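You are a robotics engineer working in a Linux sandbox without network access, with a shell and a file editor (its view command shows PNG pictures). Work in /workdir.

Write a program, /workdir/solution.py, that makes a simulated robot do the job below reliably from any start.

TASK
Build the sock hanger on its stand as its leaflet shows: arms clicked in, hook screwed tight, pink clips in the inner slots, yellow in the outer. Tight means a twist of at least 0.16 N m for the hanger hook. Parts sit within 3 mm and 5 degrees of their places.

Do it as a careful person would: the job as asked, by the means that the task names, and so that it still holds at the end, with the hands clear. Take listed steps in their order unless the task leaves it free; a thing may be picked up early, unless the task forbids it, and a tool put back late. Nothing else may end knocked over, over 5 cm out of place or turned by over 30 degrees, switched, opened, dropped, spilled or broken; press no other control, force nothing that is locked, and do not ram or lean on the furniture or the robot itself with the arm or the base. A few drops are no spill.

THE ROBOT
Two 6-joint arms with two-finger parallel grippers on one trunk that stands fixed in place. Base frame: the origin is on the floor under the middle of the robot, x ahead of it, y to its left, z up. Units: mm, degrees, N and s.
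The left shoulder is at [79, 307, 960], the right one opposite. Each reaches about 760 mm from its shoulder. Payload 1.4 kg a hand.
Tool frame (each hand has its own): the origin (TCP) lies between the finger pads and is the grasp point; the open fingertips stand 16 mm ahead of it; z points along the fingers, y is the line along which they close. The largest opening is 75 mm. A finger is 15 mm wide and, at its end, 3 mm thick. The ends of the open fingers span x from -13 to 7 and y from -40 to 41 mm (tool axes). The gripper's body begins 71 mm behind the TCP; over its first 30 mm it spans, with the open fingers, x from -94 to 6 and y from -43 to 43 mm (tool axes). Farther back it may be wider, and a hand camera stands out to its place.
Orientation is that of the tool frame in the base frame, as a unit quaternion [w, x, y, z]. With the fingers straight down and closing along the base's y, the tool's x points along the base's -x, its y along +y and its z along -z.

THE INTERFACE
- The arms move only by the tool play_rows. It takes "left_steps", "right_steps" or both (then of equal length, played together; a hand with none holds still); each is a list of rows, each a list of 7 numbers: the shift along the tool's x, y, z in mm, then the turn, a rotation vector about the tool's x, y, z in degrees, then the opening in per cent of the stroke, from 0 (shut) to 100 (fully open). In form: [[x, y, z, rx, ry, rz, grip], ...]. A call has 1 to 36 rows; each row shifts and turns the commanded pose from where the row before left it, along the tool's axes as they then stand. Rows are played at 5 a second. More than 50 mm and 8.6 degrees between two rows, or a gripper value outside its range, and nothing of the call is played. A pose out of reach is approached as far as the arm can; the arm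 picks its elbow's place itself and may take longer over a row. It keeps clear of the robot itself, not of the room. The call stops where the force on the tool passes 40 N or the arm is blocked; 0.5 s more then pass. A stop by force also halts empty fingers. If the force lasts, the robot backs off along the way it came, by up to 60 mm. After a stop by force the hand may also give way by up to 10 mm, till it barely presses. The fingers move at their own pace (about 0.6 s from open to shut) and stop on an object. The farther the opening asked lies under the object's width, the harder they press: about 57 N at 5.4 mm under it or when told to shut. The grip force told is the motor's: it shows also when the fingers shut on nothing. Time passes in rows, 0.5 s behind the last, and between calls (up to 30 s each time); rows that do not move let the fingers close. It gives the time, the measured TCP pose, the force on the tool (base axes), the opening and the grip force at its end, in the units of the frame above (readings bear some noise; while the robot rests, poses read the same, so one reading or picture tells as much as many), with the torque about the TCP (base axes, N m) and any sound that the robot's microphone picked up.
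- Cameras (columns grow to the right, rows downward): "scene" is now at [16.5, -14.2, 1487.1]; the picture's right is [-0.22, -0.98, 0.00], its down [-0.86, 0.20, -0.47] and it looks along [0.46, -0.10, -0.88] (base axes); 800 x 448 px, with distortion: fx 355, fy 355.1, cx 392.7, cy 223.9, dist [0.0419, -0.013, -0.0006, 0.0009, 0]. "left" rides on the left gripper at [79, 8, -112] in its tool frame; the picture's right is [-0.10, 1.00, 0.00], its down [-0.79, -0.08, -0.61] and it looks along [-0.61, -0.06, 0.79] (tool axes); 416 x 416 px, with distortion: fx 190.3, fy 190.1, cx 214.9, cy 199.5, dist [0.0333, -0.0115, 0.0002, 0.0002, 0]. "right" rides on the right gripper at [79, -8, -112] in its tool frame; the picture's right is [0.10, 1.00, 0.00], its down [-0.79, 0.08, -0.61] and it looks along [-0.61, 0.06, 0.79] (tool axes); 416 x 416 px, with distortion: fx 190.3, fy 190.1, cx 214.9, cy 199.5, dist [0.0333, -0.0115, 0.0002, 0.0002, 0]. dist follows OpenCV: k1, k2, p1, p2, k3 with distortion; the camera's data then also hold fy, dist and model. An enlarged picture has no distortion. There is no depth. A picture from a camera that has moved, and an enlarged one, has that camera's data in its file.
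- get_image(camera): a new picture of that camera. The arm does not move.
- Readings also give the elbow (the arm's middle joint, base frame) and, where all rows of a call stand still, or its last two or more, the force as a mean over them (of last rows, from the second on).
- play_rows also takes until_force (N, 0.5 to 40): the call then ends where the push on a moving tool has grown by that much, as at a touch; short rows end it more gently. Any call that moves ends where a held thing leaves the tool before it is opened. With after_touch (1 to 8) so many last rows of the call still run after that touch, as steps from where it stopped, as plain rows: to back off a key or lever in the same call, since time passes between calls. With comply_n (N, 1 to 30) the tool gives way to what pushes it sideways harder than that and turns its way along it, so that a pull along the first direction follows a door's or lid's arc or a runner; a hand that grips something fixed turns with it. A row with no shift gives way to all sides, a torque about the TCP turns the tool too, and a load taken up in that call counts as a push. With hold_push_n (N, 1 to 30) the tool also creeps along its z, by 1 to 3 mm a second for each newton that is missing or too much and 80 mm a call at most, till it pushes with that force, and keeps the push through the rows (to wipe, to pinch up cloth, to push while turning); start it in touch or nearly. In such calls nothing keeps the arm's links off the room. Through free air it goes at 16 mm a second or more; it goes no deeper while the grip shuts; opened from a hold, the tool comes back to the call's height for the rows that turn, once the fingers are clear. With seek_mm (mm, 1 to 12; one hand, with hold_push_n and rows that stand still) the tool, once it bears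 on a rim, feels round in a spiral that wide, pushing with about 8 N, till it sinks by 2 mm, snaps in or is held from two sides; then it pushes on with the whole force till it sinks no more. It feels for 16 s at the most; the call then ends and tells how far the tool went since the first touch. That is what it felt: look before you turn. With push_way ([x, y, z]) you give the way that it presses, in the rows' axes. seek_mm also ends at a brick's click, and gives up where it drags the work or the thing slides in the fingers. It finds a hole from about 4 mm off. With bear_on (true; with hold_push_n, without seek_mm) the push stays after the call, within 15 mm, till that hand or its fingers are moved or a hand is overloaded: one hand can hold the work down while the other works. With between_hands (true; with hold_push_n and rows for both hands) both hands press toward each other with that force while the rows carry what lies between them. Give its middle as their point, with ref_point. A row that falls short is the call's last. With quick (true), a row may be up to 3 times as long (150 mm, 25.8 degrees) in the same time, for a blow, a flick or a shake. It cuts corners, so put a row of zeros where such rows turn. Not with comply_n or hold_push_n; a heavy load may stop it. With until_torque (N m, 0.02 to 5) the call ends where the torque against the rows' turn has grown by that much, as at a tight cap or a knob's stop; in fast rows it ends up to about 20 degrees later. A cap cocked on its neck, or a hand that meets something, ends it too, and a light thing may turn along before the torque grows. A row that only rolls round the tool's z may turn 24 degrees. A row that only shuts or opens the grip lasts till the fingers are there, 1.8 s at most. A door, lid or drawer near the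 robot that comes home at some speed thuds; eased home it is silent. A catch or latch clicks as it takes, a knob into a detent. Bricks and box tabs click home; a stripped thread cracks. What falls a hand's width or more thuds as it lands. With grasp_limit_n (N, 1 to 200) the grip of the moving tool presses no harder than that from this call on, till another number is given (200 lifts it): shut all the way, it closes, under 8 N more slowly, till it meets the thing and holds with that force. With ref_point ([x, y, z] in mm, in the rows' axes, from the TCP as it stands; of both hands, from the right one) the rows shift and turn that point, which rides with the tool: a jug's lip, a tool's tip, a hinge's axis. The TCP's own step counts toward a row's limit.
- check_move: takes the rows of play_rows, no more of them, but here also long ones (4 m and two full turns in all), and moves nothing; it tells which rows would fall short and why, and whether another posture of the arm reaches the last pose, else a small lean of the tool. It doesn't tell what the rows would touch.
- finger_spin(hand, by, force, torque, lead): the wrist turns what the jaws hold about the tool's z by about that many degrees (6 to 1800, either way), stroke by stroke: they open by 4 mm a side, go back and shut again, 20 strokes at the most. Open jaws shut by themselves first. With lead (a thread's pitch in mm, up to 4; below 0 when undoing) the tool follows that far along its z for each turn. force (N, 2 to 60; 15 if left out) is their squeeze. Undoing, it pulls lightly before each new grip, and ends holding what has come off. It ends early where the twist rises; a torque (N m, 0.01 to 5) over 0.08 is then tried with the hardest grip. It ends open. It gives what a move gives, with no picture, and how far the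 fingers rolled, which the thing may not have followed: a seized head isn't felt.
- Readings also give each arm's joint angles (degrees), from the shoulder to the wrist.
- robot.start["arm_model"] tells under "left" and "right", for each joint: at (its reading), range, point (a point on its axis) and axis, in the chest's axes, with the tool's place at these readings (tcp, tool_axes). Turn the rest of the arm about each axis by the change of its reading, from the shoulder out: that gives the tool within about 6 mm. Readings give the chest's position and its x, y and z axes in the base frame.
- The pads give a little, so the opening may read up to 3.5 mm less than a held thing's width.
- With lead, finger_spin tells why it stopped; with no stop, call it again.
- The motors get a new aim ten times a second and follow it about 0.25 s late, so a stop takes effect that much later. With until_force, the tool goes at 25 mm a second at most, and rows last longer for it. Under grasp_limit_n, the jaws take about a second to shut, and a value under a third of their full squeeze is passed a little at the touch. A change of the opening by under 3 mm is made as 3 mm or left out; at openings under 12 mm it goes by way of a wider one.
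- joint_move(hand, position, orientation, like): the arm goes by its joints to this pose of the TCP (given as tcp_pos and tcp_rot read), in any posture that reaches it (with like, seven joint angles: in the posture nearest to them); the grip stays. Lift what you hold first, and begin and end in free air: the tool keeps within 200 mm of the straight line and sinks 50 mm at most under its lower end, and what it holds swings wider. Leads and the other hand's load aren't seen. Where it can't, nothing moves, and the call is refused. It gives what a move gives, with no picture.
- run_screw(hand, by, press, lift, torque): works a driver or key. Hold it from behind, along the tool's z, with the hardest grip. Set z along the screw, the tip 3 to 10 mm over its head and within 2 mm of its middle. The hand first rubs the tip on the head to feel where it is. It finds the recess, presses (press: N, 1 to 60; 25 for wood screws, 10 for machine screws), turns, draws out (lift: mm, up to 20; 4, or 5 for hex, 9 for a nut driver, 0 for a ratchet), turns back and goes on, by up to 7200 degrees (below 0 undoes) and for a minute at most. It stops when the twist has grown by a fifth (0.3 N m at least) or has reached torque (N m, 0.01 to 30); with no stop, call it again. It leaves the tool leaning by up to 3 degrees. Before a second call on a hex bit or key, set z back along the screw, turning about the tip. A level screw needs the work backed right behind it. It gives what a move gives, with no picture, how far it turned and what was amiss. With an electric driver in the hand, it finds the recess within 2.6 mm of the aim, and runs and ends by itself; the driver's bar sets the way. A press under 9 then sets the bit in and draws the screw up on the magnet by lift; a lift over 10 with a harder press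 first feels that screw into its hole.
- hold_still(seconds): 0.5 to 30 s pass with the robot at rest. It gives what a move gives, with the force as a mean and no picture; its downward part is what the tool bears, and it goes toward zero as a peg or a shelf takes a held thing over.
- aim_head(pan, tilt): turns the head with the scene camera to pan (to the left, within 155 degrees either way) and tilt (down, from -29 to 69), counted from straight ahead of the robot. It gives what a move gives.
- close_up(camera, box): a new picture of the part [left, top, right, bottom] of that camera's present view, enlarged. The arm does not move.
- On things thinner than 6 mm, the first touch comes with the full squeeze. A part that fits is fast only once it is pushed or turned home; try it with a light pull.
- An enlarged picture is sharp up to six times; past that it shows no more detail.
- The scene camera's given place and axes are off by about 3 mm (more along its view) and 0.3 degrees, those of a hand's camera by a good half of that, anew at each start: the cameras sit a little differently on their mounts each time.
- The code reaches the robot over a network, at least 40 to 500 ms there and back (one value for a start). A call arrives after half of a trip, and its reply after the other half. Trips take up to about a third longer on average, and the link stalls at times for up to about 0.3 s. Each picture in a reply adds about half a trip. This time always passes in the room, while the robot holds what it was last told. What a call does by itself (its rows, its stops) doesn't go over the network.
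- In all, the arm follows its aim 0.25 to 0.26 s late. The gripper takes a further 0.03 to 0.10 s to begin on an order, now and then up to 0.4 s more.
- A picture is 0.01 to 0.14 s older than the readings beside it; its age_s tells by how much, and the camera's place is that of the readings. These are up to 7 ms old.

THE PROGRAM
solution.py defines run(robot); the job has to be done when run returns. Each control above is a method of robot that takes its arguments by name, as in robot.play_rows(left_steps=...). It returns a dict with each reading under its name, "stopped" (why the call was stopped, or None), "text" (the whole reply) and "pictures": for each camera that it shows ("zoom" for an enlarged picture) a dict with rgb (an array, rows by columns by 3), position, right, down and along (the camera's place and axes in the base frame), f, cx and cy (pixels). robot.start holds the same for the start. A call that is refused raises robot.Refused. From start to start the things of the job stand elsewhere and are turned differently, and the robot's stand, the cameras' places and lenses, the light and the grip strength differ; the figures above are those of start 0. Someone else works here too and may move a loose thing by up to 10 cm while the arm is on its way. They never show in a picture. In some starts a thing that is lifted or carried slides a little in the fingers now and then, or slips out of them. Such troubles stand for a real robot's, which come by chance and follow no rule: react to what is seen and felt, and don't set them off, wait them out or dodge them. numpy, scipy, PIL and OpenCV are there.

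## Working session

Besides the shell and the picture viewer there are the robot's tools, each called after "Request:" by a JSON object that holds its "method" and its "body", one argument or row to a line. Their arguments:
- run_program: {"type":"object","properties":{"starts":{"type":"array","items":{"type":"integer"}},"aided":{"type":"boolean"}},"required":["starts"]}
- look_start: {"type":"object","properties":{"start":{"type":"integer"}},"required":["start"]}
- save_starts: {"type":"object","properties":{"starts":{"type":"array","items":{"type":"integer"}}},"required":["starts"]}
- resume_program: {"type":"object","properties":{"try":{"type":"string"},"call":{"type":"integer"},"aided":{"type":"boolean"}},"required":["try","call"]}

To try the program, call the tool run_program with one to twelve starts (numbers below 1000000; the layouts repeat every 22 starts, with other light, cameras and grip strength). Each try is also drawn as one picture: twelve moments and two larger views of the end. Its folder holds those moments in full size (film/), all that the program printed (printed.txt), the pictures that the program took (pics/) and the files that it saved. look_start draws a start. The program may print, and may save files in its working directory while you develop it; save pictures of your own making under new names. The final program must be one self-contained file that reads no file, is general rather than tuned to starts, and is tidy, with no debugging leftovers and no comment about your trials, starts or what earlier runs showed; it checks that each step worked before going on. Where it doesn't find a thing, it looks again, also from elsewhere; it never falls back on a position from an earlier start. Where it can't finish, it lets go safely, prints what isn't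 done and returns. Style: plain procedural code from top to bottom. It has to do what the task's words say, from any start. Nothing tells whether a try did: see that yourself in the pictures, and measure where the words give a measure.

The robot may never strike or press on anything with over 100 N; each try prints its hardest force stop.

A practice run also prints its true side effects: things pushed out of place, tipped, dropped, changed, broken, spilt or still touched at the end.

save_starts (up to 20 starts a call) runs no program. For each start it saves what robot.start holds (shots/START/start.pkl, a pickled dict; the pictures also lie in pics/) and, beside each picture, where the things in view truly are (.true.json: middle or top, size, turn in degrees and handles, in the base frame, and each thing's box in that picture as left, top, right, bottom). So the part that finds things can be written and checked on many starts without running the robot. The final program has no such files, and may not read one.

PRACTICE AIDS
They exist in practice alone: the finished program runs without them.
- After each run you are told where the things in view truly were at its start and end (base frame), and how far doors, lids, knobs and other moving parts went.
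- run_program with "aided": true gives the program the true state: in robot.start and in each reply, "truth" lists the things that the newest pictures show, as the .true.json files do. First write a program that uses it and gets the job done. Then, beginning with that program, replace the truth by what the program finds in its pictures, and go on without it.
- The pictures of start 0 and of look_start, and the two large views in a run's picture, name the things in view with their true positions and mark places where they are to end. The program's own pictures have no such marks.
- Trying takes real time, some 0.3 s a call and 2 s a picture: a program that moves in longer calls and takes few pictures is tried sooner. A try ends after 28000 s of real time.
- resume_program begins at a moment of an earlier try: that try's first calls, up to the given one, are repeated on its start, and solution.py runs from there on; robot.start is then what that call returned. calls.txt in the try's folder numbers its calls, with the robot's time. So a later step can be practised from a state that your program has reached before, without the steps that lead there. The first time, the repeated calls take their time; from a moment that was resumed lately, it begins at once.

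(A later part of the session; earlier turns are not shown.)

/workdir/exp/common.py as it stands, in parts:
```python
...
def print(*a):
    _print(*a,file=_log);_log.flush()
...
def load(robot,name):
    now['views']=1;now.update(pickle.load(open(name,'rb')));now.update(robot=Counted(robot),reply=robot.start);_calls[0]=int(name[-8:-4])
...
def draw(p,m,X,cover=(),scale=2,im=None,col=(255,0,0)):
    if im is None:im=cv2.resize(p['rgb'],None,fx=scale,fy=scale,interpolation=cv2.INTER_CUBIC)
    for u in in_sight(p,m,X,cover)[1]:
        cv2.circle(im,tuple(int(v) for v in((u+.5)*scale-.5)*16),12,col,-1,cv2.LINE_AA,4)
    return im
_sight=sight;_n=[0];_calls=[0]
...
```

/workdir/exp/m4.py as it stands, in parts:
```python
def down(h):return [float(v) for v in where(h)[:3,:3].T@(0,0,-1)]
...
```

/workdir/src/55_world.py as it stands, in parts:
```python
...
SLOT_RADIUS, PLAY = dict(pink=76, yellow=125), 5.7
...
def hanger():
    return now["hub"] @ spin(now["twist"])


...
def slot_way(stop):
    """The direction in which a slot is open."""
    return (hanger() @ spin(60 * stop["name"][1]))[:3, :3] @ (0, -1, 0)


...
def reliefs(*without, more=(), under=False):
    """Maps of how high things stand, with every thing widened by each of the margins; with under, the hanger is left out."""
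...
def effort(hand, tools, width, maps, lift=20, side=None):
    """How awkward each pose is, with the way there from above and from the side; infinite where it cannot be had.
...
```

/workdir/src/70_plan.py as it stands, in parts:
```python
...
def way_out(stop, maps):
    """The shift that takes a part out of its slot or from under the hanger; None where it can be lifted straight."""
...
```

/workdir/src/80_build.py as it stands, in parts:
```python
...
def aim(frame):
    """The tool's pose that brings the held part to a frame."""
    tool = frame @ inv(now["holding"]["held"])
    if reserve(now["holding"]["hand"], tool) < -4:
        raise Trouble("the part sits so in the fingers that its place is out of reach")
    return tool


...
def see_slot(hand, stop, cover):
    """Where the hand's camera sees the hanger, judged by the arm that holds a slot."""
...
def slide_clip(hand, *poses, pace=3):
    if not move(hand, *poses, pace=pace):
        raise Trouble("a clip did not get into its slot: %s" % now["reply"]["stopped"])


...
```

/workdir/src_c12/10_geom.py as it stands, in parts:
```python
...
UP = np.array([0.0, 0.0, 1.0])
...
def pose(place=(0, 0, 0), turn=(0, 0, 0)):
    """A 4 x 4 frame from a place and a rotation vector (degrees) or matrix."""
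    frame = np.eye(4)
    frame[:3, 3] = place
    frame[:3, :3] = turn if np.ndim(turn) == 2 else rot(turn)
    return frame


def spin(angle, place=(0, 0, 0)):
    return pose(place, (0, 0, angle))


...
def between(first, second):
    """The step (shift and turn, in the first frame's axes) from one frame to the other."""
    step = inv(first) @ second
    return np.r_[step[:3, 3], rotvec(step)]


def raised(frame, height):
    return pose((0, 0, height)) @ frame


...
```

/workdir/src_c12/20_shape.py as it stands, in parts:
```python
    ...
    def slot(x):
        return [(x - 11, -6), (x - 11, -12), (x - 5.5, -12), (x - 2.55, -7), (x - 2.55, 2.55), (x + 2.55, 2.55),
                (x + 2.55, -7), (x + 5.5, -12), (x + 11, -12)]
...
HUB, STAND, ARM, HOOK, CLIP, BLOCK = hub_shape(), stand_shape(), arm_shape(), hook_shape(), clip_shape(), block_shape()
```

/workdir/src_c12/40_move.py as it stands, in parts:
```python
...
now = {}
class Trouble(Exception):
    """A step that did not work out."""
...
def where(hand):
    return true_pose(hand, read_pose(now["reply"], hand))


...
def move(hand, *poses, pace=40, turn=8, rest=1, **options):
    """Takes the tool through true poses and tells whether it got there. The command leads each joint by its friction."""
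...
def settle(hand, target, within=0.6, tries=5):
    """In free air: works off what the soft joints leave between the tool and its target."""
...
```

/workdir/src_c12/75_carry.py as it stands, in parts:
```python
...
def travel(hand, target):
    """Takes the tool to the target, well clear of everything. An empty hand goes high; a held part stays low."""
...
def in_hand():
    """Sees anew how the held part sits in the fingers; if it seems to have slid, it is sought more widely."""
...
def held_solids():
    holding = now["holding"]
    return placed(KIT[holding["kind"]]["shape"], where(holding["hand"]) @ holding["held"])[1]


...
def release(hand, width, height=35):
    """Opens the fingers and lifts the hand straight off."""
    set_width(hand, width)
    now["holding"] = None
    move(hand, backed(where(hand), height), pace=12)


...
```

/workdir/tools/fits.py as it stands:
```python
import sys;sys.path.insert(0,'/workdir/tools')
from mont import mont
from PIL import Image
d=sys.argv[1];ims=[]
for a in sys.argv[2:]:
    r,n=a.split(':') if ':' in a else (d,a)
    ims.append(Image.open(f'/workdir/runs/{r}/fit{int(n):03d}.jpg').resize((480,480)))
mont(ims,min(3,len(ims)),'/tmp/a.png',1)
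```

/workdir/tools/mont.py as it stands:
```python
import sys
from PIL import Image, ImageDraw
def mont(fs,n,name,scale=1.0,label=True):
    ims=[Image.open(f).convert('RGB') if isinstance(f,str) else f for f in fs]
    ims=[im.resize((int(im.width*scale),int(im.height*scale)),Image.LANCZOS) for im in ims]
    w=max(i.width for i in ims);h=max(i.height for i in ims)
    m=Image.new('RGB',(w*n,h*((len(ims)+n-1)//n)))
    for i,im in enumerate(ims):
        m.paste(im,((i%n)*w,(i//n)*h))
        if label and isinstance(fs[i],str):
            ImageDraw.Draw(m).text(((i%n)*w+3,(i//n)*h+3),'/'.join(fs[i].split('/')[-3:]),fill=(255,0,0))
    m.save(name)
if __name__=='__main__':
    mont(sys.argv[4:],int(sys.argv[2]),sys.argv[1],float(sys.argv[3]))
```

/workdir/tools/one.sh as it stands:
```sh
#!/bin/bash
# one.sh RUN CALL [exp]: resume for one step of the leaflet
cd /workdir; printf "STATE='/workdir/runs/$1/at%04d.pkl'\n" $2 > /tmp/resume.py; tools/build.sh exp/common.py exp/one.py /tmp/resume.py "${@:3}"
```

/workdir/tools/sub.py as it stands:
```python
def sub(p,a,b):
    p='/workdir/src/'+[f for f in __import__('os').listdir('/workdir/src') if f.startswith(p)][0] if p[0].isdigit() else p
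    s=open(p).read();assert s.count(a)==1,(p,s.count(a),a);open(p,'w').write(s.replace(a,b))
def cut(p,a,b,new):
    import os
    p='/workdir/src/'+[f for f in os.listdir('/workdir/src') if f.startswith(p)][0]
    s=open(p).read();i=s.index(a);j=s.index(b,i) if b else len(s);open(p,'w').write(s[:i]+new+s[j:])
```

View /tmp/a.png

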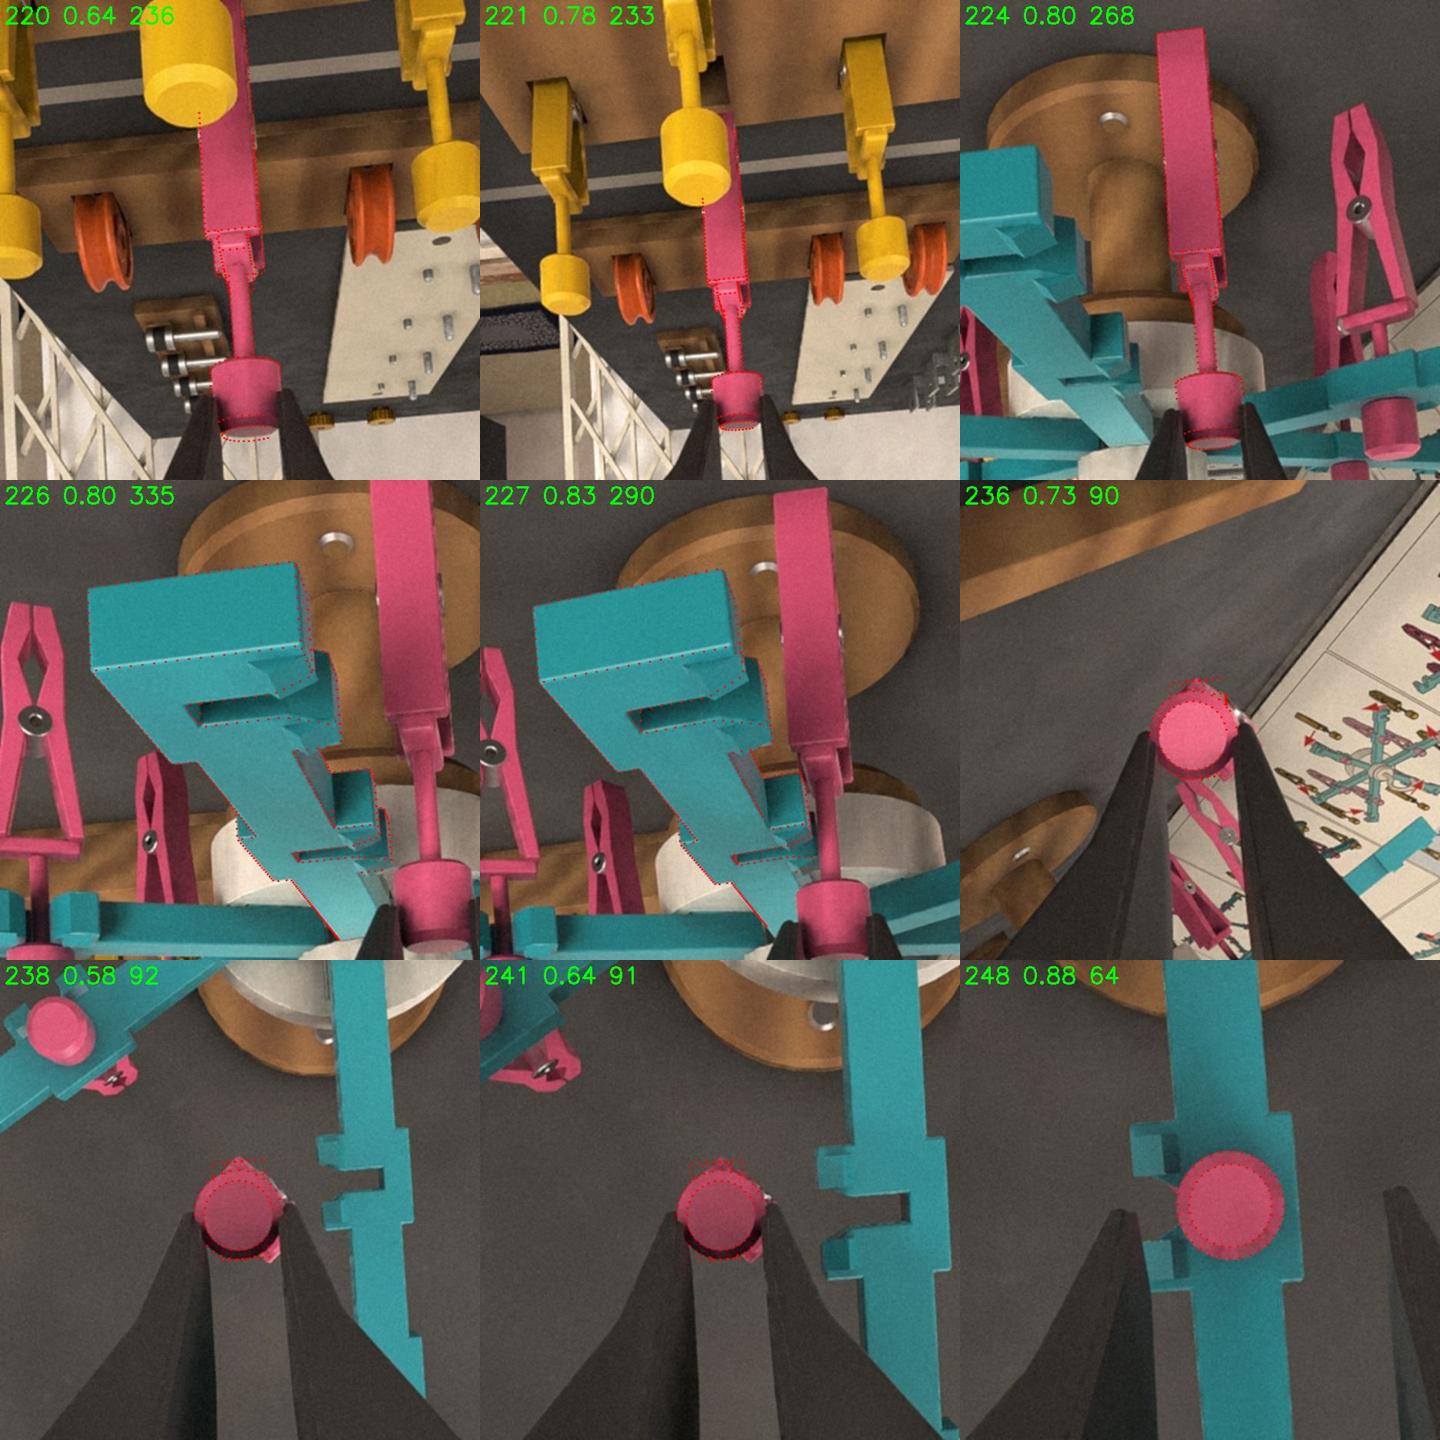

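```bash
cd /workdir; cp -r src src_c13; cat > /tmp/e.py <<'EOF'
import sys;sys.path.insert(0,'/workdir/tools')
from sub import sub,cut
cut('80','def into_slot(hand, stop):','    release(hand, 26, 25)','''def at_slot(hub, stop, out, outward=0, up=6):
    """The tool's pose that holds a clip so far out of its slot, so far outward along the arm and so high over its seat."""
    return pose(slot_way(stop) * out + np.cross(UP, slot_way(stop)) * outward + UP * up) @ aim(hub @ stop["local"])


def stem_in(hand, stop, outward):
    """Slides a clip's stem into its slot from the side and lets its head down. Tells whether the stem found the slot.

    The hanger turns away from the push until its play on the stand is used up."""
    in_hand()
    for out in (19, 14):
        hub = see_slot(hand, stop, held_solids())
        settle(hand, at_slot(hub, stop, out, outward), 0.6)
    slide_clip(hand, at_slot(hub, stop, 7, outward), at_slot(hub, stop, 1, outward))
    hub = hub @ spin(max(0, PLAY - now["twist"]))
    now["twist"] = max(PLAY, now["twist"])
    for _ in range(3):
        inside = at_slot(hub, stop, -1.5, outward)
        slide_clip(hand, inside)
        hub = see_slot(hand, stop, held_solids())
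        short = (where(hand) - at_slot(hub, stop, 0))[:3, 3] @ slot_way(stop)
        print("short", round(short, 1), round(now["twist"], 1))  #dbg
        if not 1 < short < 8:
            break
    slide_clip(hand, raised(inside, -5.8) if short < 3.5 else at_slot(hub, stop, 25, outward))
    now["twist"] = min(PLAY, now["twist"])
    return short < 3.5


def into_slot(hand, stop):
    """Hangs a clip in its slot and checks its seat. Further tries aim a little outward or inward."""
    outs = way_out(stop, None) @ slot_way(stop) + np.array([7, 3.5, 0])
    clear = outs[(effort(hand, np.array([at_slot(hanger(), stop, out) for out in outs]), 20, reliefs(), 74) - outs / 2).argmin()]
    travel(hand, at_slot(hanger(), stop, clear, up=80))
    in_hand()
    hub = see_slot(hand, stop, held_solids())
    settle(hand, at_slot(hub, stop, clear, up=80), 1.2)
    beside = at_slot(hub, stop, clear)
    try:
        slide_clip(hand, beside, pace=12)
        if not any(stem_in(hand, stop, outward) for outward in (0, 4.5, -4.5)):
            raise Trouble("a clip's stem does not find its slot")
    except Trouble:
        if now["holding"]:
            move(hand, raised(where(hand), max(0, (beside - where(hand))[2, 3])), beside, pace=5)
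        raise
''')
sub('80','''    now["things"].append(stop)
    now["twist"] = min(PLAY, now["twist"])
    hub = see_slot''','''    now["things"].append(stop)
    hub = see_slot''')
EOF
python3 /tmp/e.py
cat > exp/cf.py <<'EOF'
_sight2=sight
def sight(camera,shape,guesses,reach,give,cover=(),focus=None):
    import sys
    f=_sight(camera,shape,guesses,reach,give,cover,focus);_n[0]+=1;who=sys._getframe(1).f_code.co_name
    if 'picture' in f:
        im=draw(f['picture'],shape,f['view'],f['cover'],1.5);cv2.putText(im,f"{_n[0]} {f['share']:.2f} {f['count']}",(5,30),0,1,(0,255,0),2)
        cv2.imwrite(f'fit{_n[0]:03d}.jpg',im[:,:,::-1],[1,80])
        if shape is CLIP:
            pickle.dump(dict(picture={k:v for k,v in f['picture'].items() if k in('rgb','f','cx','cy')},view=f['view'],frame=f['frame'],cover=f['cover'],who=who,camera=camera,give=give,share=f['share'],
                guesses=guesses,reach=reach,truth=[t for t in _truth[0] if 'clip' in t['name'] or 'arm' in t['name']],call=_calls[0]),open(f'cf{_n[0]:03d}.pkl','wb'))
    print('   fit',_n[0],who,camera[0],round(f['share'],2),f['count'],between(guesses[len(guesses)//2 if who=='in_hand' else 0],f['frame']))
    return f
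_truth=[[]];_note2=_note
def _note(truth,what):
    _truth[0]=truth;_note2(truth,what)
EOF
cat exp/one.py; tools/one.sh 046_start48 756 exp/tl.py exp/cf.py; cat src/60_survey.py
```

```text
_next=next_step;_k=[0]
def next_step():
    _k[0]+=1
    if _k[0]>1:raise SystemExit
    _next()
def main(robot):
    load(robot,STATE)
    try:build()
    except SystemExit:pass
    finish()
2407 solution.py


# ---------------------------------------------------------------- finding the things on the table

def panorama(camera):
    """One sharp picture, put together from nine enlarged ones and toned like the first overview of the table."""
    plain = dict(now["robot"].get_image(camera=camera)["pictures"][camera], eye=eye_of(camera))
    zoom, lower = (4, 40) if camera == "scene" else (3, -1)
    frame = np.array(plain["rgb"].shape[1::-1])
    middle, half = frame // 2 + (0, lower), frame // (2 * zoom)
    width, height = zoom * (6 * half - 28)
    whole = dict(f=zoom * plain["f"], cx=width / 2 + zoom * (plain["cx"] - middle[0]), cy=height / 2 + zoom * (plain["cy"] - middle[1]),
                 rgb=np.zeros((height, width, 3), np.uint8), eye=plain["eye"], camera=camera)
    spots = (np.indices((20, 10)).T.reshape(-1, 2) + 0.5) * frame / (20, 10)
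    ground = on_level(plain, spots / (1, 1 + (camera in HANDS)), TABLE)
    ground = ground[np.argsort(from_hub(ground))[:80]]
    tone = np.median(shades_at(now["overview"], spots_of(now["overview"], ground)) / shades_at(plain, spots_of(plain, ground)), 0)
    for place in itertools.product((-1, 0, 1), repeat=2):
        centre = middle + place * (2 * half - 8)
        tile = now["robot"].close_up(camera=camera, box=[*map(int, centre - half), *map(int, centre + half)])["pictures"]["zoom"]
        gain = np.median(shades_at(plain, spots_of(plain, apply(plain["eye"], 99 * rays(tile, spots)))) / shades_at(tile, spots.astype(int)), 0)
        k = whole["f"] / tile["f"]
        fit_in = np.array([[k, 0, whole["cx"] - k * tile["cx"]], [0, k, whole["cy"] - k * tile["cy"]]])
        cv2.warpAffine((tile["rgb"] * gain * tone).clip(0, 255).astype(np.uint8), fit_in, (int(width), int(height)), whole["rgb"],
                       borderMode=cv2.BORDER_TRANSPARENT)
    return whole


def ramp(value, low, high):
    return np.clip((value - low) / (high - low), 0, 1)


def tints(rgb):
    """For each colour of the kit, how plainly each pixel has it."""
    hue, rich, bright = cv2.split(cv2.cvtColor((rgb / now["white"]).astype(np.float32), cv2.COLOR_RGB2HSV))
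    plain = ramp(rich * bright, 0.07, 0.14) * ramp(rich, 0.25, 0.4)
    return dict(arm=plain * ramp(abs(hue - 186), 30, 18), pink=plain * ramp(abs(hue - 332), 28, 18),
                yellow=plain * ramp(abs(hue - 50), 13, 9), wood=plain * ramp(abs(hue - 25), 20, 14),
                hook=ramp(bright, 0.45, 0.65) * ramp(rich, 0.3, 0.2))


def shrunk(picture, times):
    return dict(picture, f=picture["f"] / times, cx=(picture["cx"] + 0.5) / times - 0.5, cy=(picture["cy"] + 0.5) / times - 0.5,
                rgb=cv2.resize(picture["rgb"], None, fx=1 / times, fy=1 / times, interpolation=cv2.INTER_AREA))


def cropped(picture, points, margin):
    spots = spots_of(picture, points)
    (u0, v0), (u1, v1) = np.maximum(spots.min(0) - margin, 0), spots.max(0) + margin
    return dict(f=picture["f"], cx=picture["cx"] - u0, cy=picture["cy"] - v0, rgb=picture["rgb"][v0:v1, u0:u1])


def stamp(picture, points, grow=0):
    """Marks where points of the base frame show in a picture."""
    mark = np.zeros(picture["rgb"].shape[:2], np.float32)
    mark[tuple(spots_of(picture, points).T[::-1])] = 1
    return cv2.dilate(mark, np.ones((2 * grow + 1,) * 2))


def ground_of(picture):
    """For each pixel, its place on the table's level."""
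    height, width = picture["rgb"].shape[:2]
    return on_level(picture, np.indices((width, height)).T.reshape(-1, 2), TABLE).reshape(height, width, 3)


def disc(radius):
    return cv2.getStructuringElement(cv2.MORPH_ELLIPSE, (2 * radius + 1,) * 2)


def best_matches(small, tint, spot, bulk, rests, reach, step):
    """Lays a thing's outline, at each rest and turn, over the colour near a spot; the best come first."""
    matches, to_camera, tint, near = [], inv(small["eye"]), np.pad(tint, 300), disc(reach)
    for k, rest in enumerate(rests):
        points = apply(rest, bulk)
        level = TABLE + points[:, 2].mean()
        here = on_level(small, [spot], level)[0]
        for yaw in range(0, 360, step):
            ground = spin(yaw, (*here[:2], TABLE))
            spots = np.round(pixels(small, apply(to_camera @ ground, points)) - spot).clip(-200, 200).astype(int)
            corner = spots.min(0) - 4
            inside = np.zeros(np.ptp(spots, axis=0)[::-1] + 9, np.float32)
            inside[spots[:, 1] - corner[1], spots[:, 0] - corner[0]] = 1
            rim = cv2.dilate(inside, np.ones((7, 7))) - inside
            u, v = spot + corner - reach + 300
            merit = near * cv2.matchTemplate(tint[v:v + len(rim) + 2 * reach, u:u + len(rim.T) + 2 * reach],
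                                             inside / inside.sum() - rim / rim.sum(), cv2.TM_CCORR)
            there = on_level(small, [spot - reach + np.unravel_index(merit.argmax(), merit.shape)[::-1]], level)[0]
            matches.append((merit.max(), k, pose(there - here) @ ground))
    return sorted(matches, key=lambda match: -match[0])


def standing_out(tint, blur):
    return cv2.GaussianBlur(tint, (0, 0), blur) - 1.3 * cv2.GaussianBlur(tint, (0, 0), 3 * blur)


def best_fit(picture, kind, rests, matches, step):
    """Tries the good matches, one for each rest and rough turn, on the sharp picture's edges."""
    tried, best, eye, flat = [], (0, 0.0, None), picture["eye"], rests is KIT[kind]["rests"]
    shifts = range(-48, 49, 8) if kind == "block" else (0,)
    for merit, k, ground in matches:
        yaw = bearing(ground[:3, 0])
        if merit > max(0.25, matches[0][0] - 0.15) and all(k != j or abs(wrap(yaw - other)) > 2.5 * step for j, other in tried):
            tried.append((k, yaw))
            shape = placed(KIT[kind]["shape"], rests[k])
            cover = [part @ eye for part in around(picture["camera"], ground)] if kind != "block" else []
            views = [inv(eye) @ ground @ spin(step * d, (0, y, 0)) for d in (0, -0.4, 0.4) for y in shifts]
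            fit = search(cropped(picture, apply(ground, shape[0][:, :3]), 30 + 2 * max(shifts)), shape, views, 4, cover,
                         (5, 5, 0.01, 0.7, 0.7, 5) if flat else (6, 6, 6, 8, 8, 5))
            share = fit["share"] * min(1, fit["count"] / 110)
            best = max(best, (share + 0.3 * merit, share, eye @ fit["view"] @ rests[k]), key=lambda entry: entry[0])
            if len(tried) > (9 if flat else 45) or best[1] < 0.35 and len(tried) > (3 if flat else 9):
                break
    return best[1:]


def find_lying(picture, small, tint, area, kind, rests, tries):
    """Yields the frames of things of a kind that lie in an area, wherever its colour stands out."""
    bulk = KIT[kind]["bulk"]
    blur, reach, step = dict(arm=(4, 32, 8), hook=(5, 14, 15), block=(16, 70, 4)).get(kind, (3, 22, 10))
    seeds = standing_out(tint, blur) * area
    while tries and seeds.max() > 0.12:
        seed = np.array(np.unravel_index(seeds.argmax(), seeds.shape)[::-1])
        _, k, ground = best_matches(small, tint, seed, bulk, KIT[kind]["rests"][:2], reach, step)[0]
        spot = spots_of(small, apply(ground @ KIT[kind]["rests"][k], KIT[kind]["middle"]))[0]
        share, frame = best_fit(picture, kind, rests, best_matches(small, tint, spot, bulk, rests, 12, step), step)
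        print("   lying", picture["camera"], kind, seed, round(float(seeds.max()), 2), round(share, 2), *[] if frame is None else (frame[:3, 3].round(), frame[2, :3]))  #dbg
        if share > (0.66 if kind == "block" else 0.6) and not (picture["camera"] == "scene" and missed(frame)):
            yield frame
            tint = tint * (1 - stamp(small, apply(frame, bulk), 2))
            seeds = np.minimum(seeds, standing_out(tint, blur))
        else:
            tries -= 1
            cv2.circle(seeds, tuple(map(int, seed)), reach // 2 + 6, 0, -1)


def missed(frame):
    """Whether a hand has twice found nothing where the scene camera shows a part."""
    return sum(size(frame[:3, 3] - place) < 8 for place in now["missed"]) > 1


def unfound(kind):
    return COUNTS[kind] - sum(thing["kind"] == kind for thing in now["things"] + list(now["built"].values()))


def known_in(small):
    """Marks the hanger and the parts that have been found."""
    return stamp(small, np.vstack([hanger_points()] + [points_of(thing) for thing in now["things"]]), 2)


def find_parts(picture, small, area, fallen):
    """Seeks in a picture the parts that are still unfound, lying flat or fallen anyhow."""
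    tint = tints(small["rgb"])
    for kind in COUNTS:
        rests, tries = (FALLEN[kind], 2) if fallen else (KIT[kind]["rests"], 15)
        for frame in itertools.islice(find_lying(picture, small, tint[kind] * (1 - known_in(small)), area, kind, rests, tries), unfound(kind)):
            now["things"].append(dict(kind=kind, frame=frame, site="table", fallen=fallen))


def find_standing(small, tint, block, unseen):
    """Which clips stand in which holes of the block: the choice that best explains the colours."""
    bulk = KIT["pink"]["bulk"]
    frames = sorted((block @ hole for hole in HOLES), key=lambda f: -size(f[:3, 3] - now["scene"][:3, 3]))
    marks = np.array([stamp(small, apply(f, bulk[bulk[:, 2] > -50])) > 0 for f in frames])
    area = marks.any(0) & (unseen == 0)
    seen, marks = np.c_[tint["pink"][area], tint["yellow"][area]], marks[:, area]
    looks, kinds = {None: (0, 0), "pink": (1, 0), "yellow": (0, 1)}, [None] * len(frames)

    def misfit(choice):
        drawn = np.zeros_like(seen)
        for mark, kind in zip(marks, choice):
            drawn[mark & bool(kind)] = looks[kind]
        return ((drawn - seen) ** 2).sum()

    for i in list(range(len(frames)))[::-1] * 3:
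        kinds[i] = min(looks, key=lambda kind: misfit(kinds[:i] + [kind] + kinds[i + 1:]))
    return [dict(kind=kind, frame=frame, site="hole") for kind, frame in zip(kinds, frames) if kind and not missed(frame)]


def find_leaflet(small, large, places):
    """Where the leaflet shows, and its frame: it is the large white patch nearest to the hub."""
    away = np.linalg.norm(places - now["hub"][:3, 3], axis=2)
    labels = cv2.connectedComponents(large * (away < 450))[1]
    if not labels.any():
        raise lost("the leaflet")
    patch = labels == labels.flat[np.where(labels > 0, away, np.inf).argmin()]
    hull = cv2.convexHull(cv2.findNonZero(patch.astype(np.uint8)))[:, 0]
    corners = places[hull[:, 1], hull[:, 0]]
    runs = np.roll(corners, -1, 0) - corners
    i = np.argmax([np.cross(run, UP) @ unit(corner + run / 2 - now["hub"][:3, 3]) for corner, run in zip(corners, runs)])
    foot = spin(bearing(-runs[i]), corners[i] + runs[i] / 2)
    views = [inv(now["scene"]) @ foot @ spin(turn) @ pose((x, 0, 0)) for x in range(-105, 106, 15) for turn in (-4, -2, 0, 2, 4)]
    fit = search(small, LEAFLET, views, 8, give=(10, 10, 0.01, 0.01, 0.01, 3))
    print("   leaflet", round(fit["share"], 2), fit["count"], between(foot, now["scene"] @ fit["view"]))  #dbg
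    return cv2.fillConvexPoly(large * 0, hull, 1), now["scene"] @ fit["view"]


def other_leaflets(places):
    """The frames of leaflets that stand beside the kit's, from the places of their white."""
    x, y, _ = apply(inv(now["table"]), places).T
    sides = [(side, (x > 50) & (x < 260) & (side * y > 300)) for side in (1, -1)]
    return [now["table"] @ spin(-90, (x[near].min(), side * (abs(y[near]).min() + 205), TABLE - HUB_TOP))
            for side, near in sides if near.sum() > 200]


def scene_fit(picture, shape, frames, reach, cover, give):
    fit = search(cropped(picture, apply(frames[0], shape[0][:, :3]), 60), shape, [inv(now["scene"]) @ frame for frame in frames], reach,
                 [part @ now["scene"] for part in cover], give)
    return dict(fit, frame=now["scene"] @ fit["view"])


def check_hanger(picture):
    """Notes the hanger's twist, and forgets the parts that are no longer seen on it."""
    whole = joined(HUB, *[placed(ARM, thing["local"]) for thing in now["built"].values() if thing["kind"] == "arm"])
    hub = scene_fit(picture, whole, [now["hub"] @ spin(turn) for turn in np.arange(-9, 8, 1.5)], 2, (), (1, 1, 0.1, 0.5, 0.5, 2))
    if hub["share"] < 0.45:
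        raise lost("the hanger on its stand")
    now["twist"] = between(now["hub"], hub["frame"])[5]
    for thing in hung():
        frames = [frame_of(thing) @ spin(turn) for turn in (range(0, 360, 15) if thing["kind"] == "hook" else (0,))]
        seen = scene_fit(picture, KIT[thing["kind"]]["shape"], frames, 2, around("scene", frames[0], thing), (1.5, 1.5, 1, 1, 1, 3))
        print("   check", thing["name"], round(seen["share"], 2), seen["count"], between(frames[0], seen["frame"]))  #dbg
        if seen["share"] < (0.56 if thing["kind"] in SLOT_RADIUS else 0.4):
            now["built"].pop(thing["name"], None)
            now["things"] = [other for other in now["things"] if other is not thing]
        elif thing["kind"] == "hook":
            thing["local"] = thing["local"] @ spin(bearing((inv(frames[0]) @ seen["frame"])[:3, 0]))


def find_placed(picture):
    """Seeks the unfound parts in their places on the hanger, where they may have been left unfinished."""
    for stop in [on_hanger(kind, k) for kind in COUNTS for k in vacant(kind)]:
        kind = stop["kind"]
        if not unfound(kind) or kind in SLOT_RADIUS and ("arm", stop["name"][1]) not in now["built"]:
            continue
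        frames = [stop["frame"] @ spin(yaw) for yaw in range(0, dict(arm=1, hook=360).get(kind, 180), 20)]
        if kind in SLOT_RADIUS:
            frames = [perch for frame in frames for perch in perches(frame, stop)]
        seen = scene_fit(picture, KIT[kind]["shape"], frames, 7, around("scene", frames[0]), (3, 3, 3, 3, 3, 5))
        shades = shades_at(picture, spots_of(picture, apply(seen["frame"], KIT[kind]["spot"] + np.c_[circle(4, 8), np.zeros(8)])))
        print("   placed", stop["name"], round(seen["share"], 2), seen["count"], tints(shades[None])[kind].mean().round(2), between(frames[0], seen["frame"]))  #dbg
        if seen["share"] < 0.6 or tints(shades[None])[kind].mean() < 0.5:
            continue
        if kind in SLOT_RADIUS:
            now["things"].append(dict(stop, local=inv(hanger()) @ seen["frame"]))
        elif kind == "hook":
            now["built"][stop["name"]], now["tight"] = on_hanger(kind, 0, bearing((inv(hanger()) @ seen["frame"])[:3, 0])), 0
        else:
            now["built"][stop["name"]] = dict(stop, loose=1)


def look_again(suspects):
    """Seeks the unfound parts with the hands' cameras: at some suspect places first, then from all round the hanger."""
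    ring = [apply(now["table"], (x, y, TABLE - HUB_TOP)) for x, y in ((-110, 0), (-30, 130), (-30, -130), (-220, -140), (-220, 140), (0, 300))]
    ways = np.array([(heading, tilt, back) for heading in range(-120, 121, 15) for tilt in range(-15, 35, 15) for back in (130, 170)])
    for spot, aside in [(spot, aside) for spot in suspects for aside in (0, 70, -70)] + [(spot, 0) for spot in ring]:
        if not any(map(unfound, COUNTS)):
            break
        tools = np.array([tool_pose(spot, heading, tilt) @ pose((-12, 0, -back)) for heading, tilt, back in ways])
        inward = bearing(now["hub"][:3, 3] - spot) + aside
        try:
            hand, i = easiest(tools, 75, reliefs(), (wrap(ways[:, 0] - inward) / 40) ** 2 + ((ways[:, 1] - 10) / 25) ** 2 + ways[:, 2] / 40)
        except Trouble:
            continue
        approach(hand, tools[i], 75)
        picture = panorama(hand)
        small = shrunk(picture, 4)
        near = np.linalg.norm(ground_of(small) - picture["eye"][:3, 3], axis=2) < 480
        find_parts(picture, small, near * (1 - stamp(small, apply(now["leaflet"], LEAFLET_POINTS), 3)), True)


def survey():
    """Looks over the table anew: what is in its place, where the other parts are and what else is in the way."""
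    for hand in HANDS:
        park(hand)
    picture = panorama("scene")
    if now["built"]:
        check_hanger(picture)
    small = shrunk(picture, 3)
    tint, places, hanger = tints(small["rgb"]), ground_of(small), stamp(small, hanger_points(), 2)
    large = cv2.morphologyEx((tint["hook"] * (1 - hanger) > 0.5).astype(np.uint8), cv2.MORPH_CLOSE, disc(5))
    large = cv2.morphologyEx(large, cv2.MORPH_OPEN, disc(14))
    leaflet, now["leaflet"] = find_leaflet(small, large, places)
    now["table"] = max((now["hub"] @ spin(30 + 60 * k) for k in range(6)), key=lambda frame: frame[:3, 0] @ now["leaflet"][:3, 1])
    walls = [apply(easel, LEAFLET_POINTS) for easel in [now["leaflet"]] + other_leaflets(places[large > leaflet])]
    area = (from_hub(places) < 560) * (places[..., 0] > 130)
    filled = (tint["wood"] + tint["pink"] + tint["yellow"]) * (1 - hanger)
    block = next(find_lying(picture, small, filled, area, "block", KIT["block"]["rests"], 15), None)
    if block is None:
        raise lost("the block of clips")
    now["block"], area = block, area * (1 - leaflet)
    now["things"] = find_standing(small, tint, block, hanger) + [thing for thing in now["things"] if "local" in thing]
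    find_parts(picture, small, area, False)
    find_placed(picture)
    unknown = 1 - known_in(small)
    wood = tint["wood"] * unknown * (1 - stamp(small, apply(block, KIT["block"]["bulk"]), 3)) * area
    wood = on_level(small, np.argwhere(cv2.morphologyEx(wood, cv2.MORPH_OPEN, disc(1)) > 0.5)[:, ::-1], TABLE + 15)
    now["clutter"] = np.vstack([*walls, wood, wood[~on_ground(wood)] + 20 * UP])
    likely = area * (1 + on_ground(places.reshape(-1, 3)).reshape(area.shape))
    blots = [standing_out(tint[kind] * unknown, 4) * likely for kind in COUNTS if unfound(kind)]
    look_again([on_level(small, [np.unravel_index(blot.argmax(), blot.shape)[::-1]], TABLE + 20)[0] for blot in blots])
```

```bash
cd /workdir; sed -i 's/at_slot(hub, stop, 25, outward)/at_slot(hub, stop, 21, outward)/' src/80_build.py; tools/one.sh 046_start48 756 exp/tl.py exp/cf.py
```

```text
2407 solution.py
```

Request:
{"method": "resume_program", "body": {
  "try": "046_start48",
  "call": 756,
  "aided": true
}}

```text
start 48: the program ran to its end; ended at 1320 s after 64 calls; force stops 0; side effects: none; picture: runs/047_start48/film.png
truly, at the start (base frame, mm): hanger arm middle [309.0, 266.0, 738.0], turned -102.0 degrees; pink hanger clip middle [278.0, -187.0, 769.0], turned -89.0 degrees; yellow hanger clip middle [279.0, -231.0, 769.0], turned -89.0 degrees; hanger arm middle [356.0, 256.0, 738.0], turned -102.0 degrees; pink hanger clip middle [323.0, -230.0, 769.0], turned -89.0 degrees; yellow hanger clip middle [322.0, -186.0, 769.0], turned -89.0 degrees; hanger arm middle [403.0, 246.0, 738.0], turned -102.0 degrees; pink hanger clip middle [366.0, -185.0, 769.0], turned -89.0 degrees; yellow hanger clip middle [367.0, -229.0, 769.0], turned -89.0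 degrees; hanger arm middle [450.0, 236.0, 738.0], turned -102.0 degrees; pink hanger clip middle [411.0, -228.0, 769.0], turned -89.0 degrees; yellow hanger clip middle [410.0, -184.0, 769.0], turned -89.0 degrees; hanger arm middle [497.0, 226.0, 738.0], turned -102.0 degrees; pink hanger clip middle [454.0, -183.0, 769.0], turned -89.0 degrees; yellow hanger clip middle [455.0, -227.0, 769.0], turned -89.0 degrees; hanger arm middle [544.0, 216.0, 738.0], turned -102.0 degrees
truly, at the end (base frame, mm): hanger arm middle [499.0, 55.0, 811.0], turned 96.0 degrees; pink hanger clip middle [436.0, 10.0, 788.0], turned -24.0 degrees; yellow hanger clip middle [279.0, -231.0, 769.0], turned -89.0 degrees; hanger arm middle [567.0, 23.0, 810.0], turned 36.0 degrees; pink hanger clip middle [496.0, 55.0, 788.0], turned -84.0 degrees; yellow hanger clip middle [322.0, -186.0, 769.0], turned -89.0 degrees; hanger arm middle [442.0, -62.0, 810.0], turned -145.0 degrees; pink hanger clip middle [444.0, -64.0, 788.0], turned -144.0 degrees; yellow hanger clip middle [367.0, -229.0, 769.0], turned -89.0 degrees; hanger arm middle [511.0, -95.0, 810.0], turned -84.0 degrees; pink hanger clip middle [513.0, -95.0, 788.0], turned -85.0 degrees; yellow hanger clip middle [410.0, -184.0, 769.0], turned -89.0 degrees; hanger arm middle [437.0, 12.0, 810.0], turned 156.0 degrees; pink hanger clip middle [567.0, 25.0, 788.0], turned -144.0 degrees; yellow hanger clip middle [455.0, -227.0, 769.0], turned -89.0 degrees; hanger arm middle [573.0, -53.0, 810.0], turned -25.0 degrees
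['Not done: 6 yellow part(s) not in place']
calls 820 real 841 built 13
```

```bash
cd /workdir; grep -v "check\|lying" runs/047_start48/log.txt | cut -c1-190; python3 - <<'EOF'
import pickle,glob,numpy as np
np.set_printoptions(precision=2,suppress=True,linewidth=170)
for f in sorted(glob.glob('runs/047_start48/cf*.pkl')):
    d=pickle.load(open(f,'rb'));F=d['frame'];c=F@(0,0,-30.9,1)
    t=min(d['truth'],key=lambda t:np.linalg.norm(np.array(t['centre'])-c[:3]))
    print(f[-9:],d['who'],round(d['share'],2),c[:3],t['name'],t['centre'],t['yaw'],t['tilt'],np.degrees(np.arctan2(F[1,0],F[0,0])).round(1),F[:2,2])
EOF
```

```text
   way 6 [889, 913, 917, 918, 917, 912, 949] 0.0
   TRUE ('p', 2) #760 scene 6 [ 1.   0.  -0.9  1.6  0. ]
   TRUE ('p', 3) #760 scene 6 [ 1.   0.  -1.1  1.3  0. ]
   TRUE ('p', 4) #760 scene 6 [-1.   0.  -1.3  1.6  0. ]
   TRUE ('p', 0) #760 scene 6 [0.  0.  1.2 1.  0. ]
   leaflet 0.98 821 [ 1.42 -5.48  2.16  0.    0.    1.6 ]
survey [] 7 built 12 twist 3.4
leaflet 26.1 [0. 0. 0.]
block 5.9 [0. 0. 0.]
--- call 769 real 781
1250.5 pink hole [ 331. -233.  800.] left -> slot ('pink', 1)   -86 35 [0.5]
   way 10 [1007, 934, 923, 932, 937, 937, 933, 925, 914] 1.0
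   fit 1 find l 0.8 152 [13.38  0.63 -0.42 -0.53 12.74  0.05]
   fit 2 find l 0.8 120 [13.52  0.22 -1.78  0.96 12.29 -0.1 ]
   fit 3 in_hand l 0.82 233 [-0.32  0.12  1.78 -1.5   0.16  0.03]
   way 133 [859, 937, 937, 972, 1002, 958] 8.0
   fit 4 in_hand l 0.77 257 [ 0.72  0.08 -0.33  0.07 -0.34  0.02]
   fit 5 see_slot l 0.88 419 [-2.37  0.9   1.13 -0.34  0.79  0.58]
   fit 6 in_hand l 0.85 258 [ 1.19 -0.11 -0.52  0.14  0.57 -0.01]
   fit 7 see_slot l 0.85 393 [-2.1   0.36  0.06 -0.38  0.13 -0.4 ]
   settle 5 [-2.18  2.44 -2.33 -0.27  0.1   0.22] 45
   TRUE ('p', 1) #794 left 6 [  0.    1.   -1.5 -16.5   1. ]
   fit 8 see_slot l 0.83 261 [-2.34 -0.03  0.91 -0.3   0.18 -0.3 ]
   settle 5 [-1.32  0.96 -0.34 -0.13 -0.02  0.12] 47
   fit 9 see_slot l 0.8 240 [-1.25  0.19  1.68 -0.16  0.13  0.32]
short -0.9 6.1
   TRUE ('p', 1) #806 left 6 [ 0.   0.  -0.2  1.5  0. ]
   fit 10 see_slot l 0.83 306 [-1.43  0.11  2.47 -0.    0.67  0.19]
   fit 11 into_slot l 0.78 86 [-0.04 -0.73  0.92  0.33  0.2   0.08]
seat [-0.04 -0.73  0.92  0.33  0.2   0.08] -0.7 0.78 5.9
   way 6 [889, 914, 918, 918, 913, 949] 0.0
   leaflet 0.99 821 [12.75 -4.88  2.    0.    0.    0.9 ]
survey [] 6 built 13 twist 5.3
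Not done: 6 yellow part(s) not in place
cf001.pkl find 0.8 [ 331.67 -233.02  770.32] pink hanger clip [323.0, -230.0, 769.0] -89.0 0 -88.5 [0.01 0.  ]
cf002.pkl find 0.8 [ 332.4  -232.93  769.97] pink hanger clip [323.0, -230.0, 769.0] -89.0 0 -88.5 [-0.01 -0.01]
cf003.pkl in_hand 0.82 [ 331.63 -232.13  811.35] pink hanger clip [324.0, -230.0, 809.0] -89.0 1 -88.7 [ 0.02 -0.01]
cf004.pkl in_hand 0.77 [534.97  52.88 868.91] pink hanger clip [529.0, 56.0, 867.0] -86.0 0 -85.9 [0. 0.]
cf006.pkl in_hand 0.85 [534.07  50.7  792.66] pink hanger clip [528.0, 54.0, 792.0] -86.0 1 -85.9 [-0.01  0.  ]
cf011.pkl into_slot 0.78 [503.47  50.32 790.1 ] pink hanger clip [496.0, 55.0, 788.0] -84.0 0 -83.7 [-0.01  0.01]
```

```bash
cd /workdir; sed -n 783,808p runs/047_start48/calls.txt | cut -c1-260; ls runs/047_start48 | head -30; python3 tools/fits.py 047_start48 4 6 7 8 9 11
```

```text
783 1285.2 s close_up
784 1285.5 s close_up
785 1286.6 s play_rows
786 1288.8 s play_rows
787 1289.0 s close_up
788 1289.3 s close_up
789 1290.4 s play_rows
790 1291.5 s play_rows
791 1292.5 s play_rows
792 1293.6 s play_rows
793 1294.6 s play_rows
794 1294.8 s close_up
795 1295.9 s play_rows
796 1297.1 s play_rows
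797 1298.2 s play_rows
798 1299.2 s play_rows
799 1300.2 s play_rows
800 1302.1 s play_rows
801 1303.3 s play_rows
802 1303.5 s close_up
803 1305.4 s play_rows
804 1307.0 s play_rows
805 1308.5 s play_rows
806 1308.6 s close_up
807 1308.9 s close_up
808 1310.5 s play_rows
at0769.pkl
calls.txt
cf001.pkl
cf002.pkl
cf003.pkl
cf004.pkl
cf006.pkl
cf011.pkl
film
film.png
fit001.jpg
fit002.jpg
fit003.jpg
fit004.jpg
fit005.jpg
fit006.jpg
fit007.jpg
fit008.jpg
fit009.jpg
fit010.jpg
fit011.jpg
log.txt
pano0769.jpg
pano0820.jpg
pics
printed.txt
solution.py
sv0769.pkl
sv0820.pkl
```

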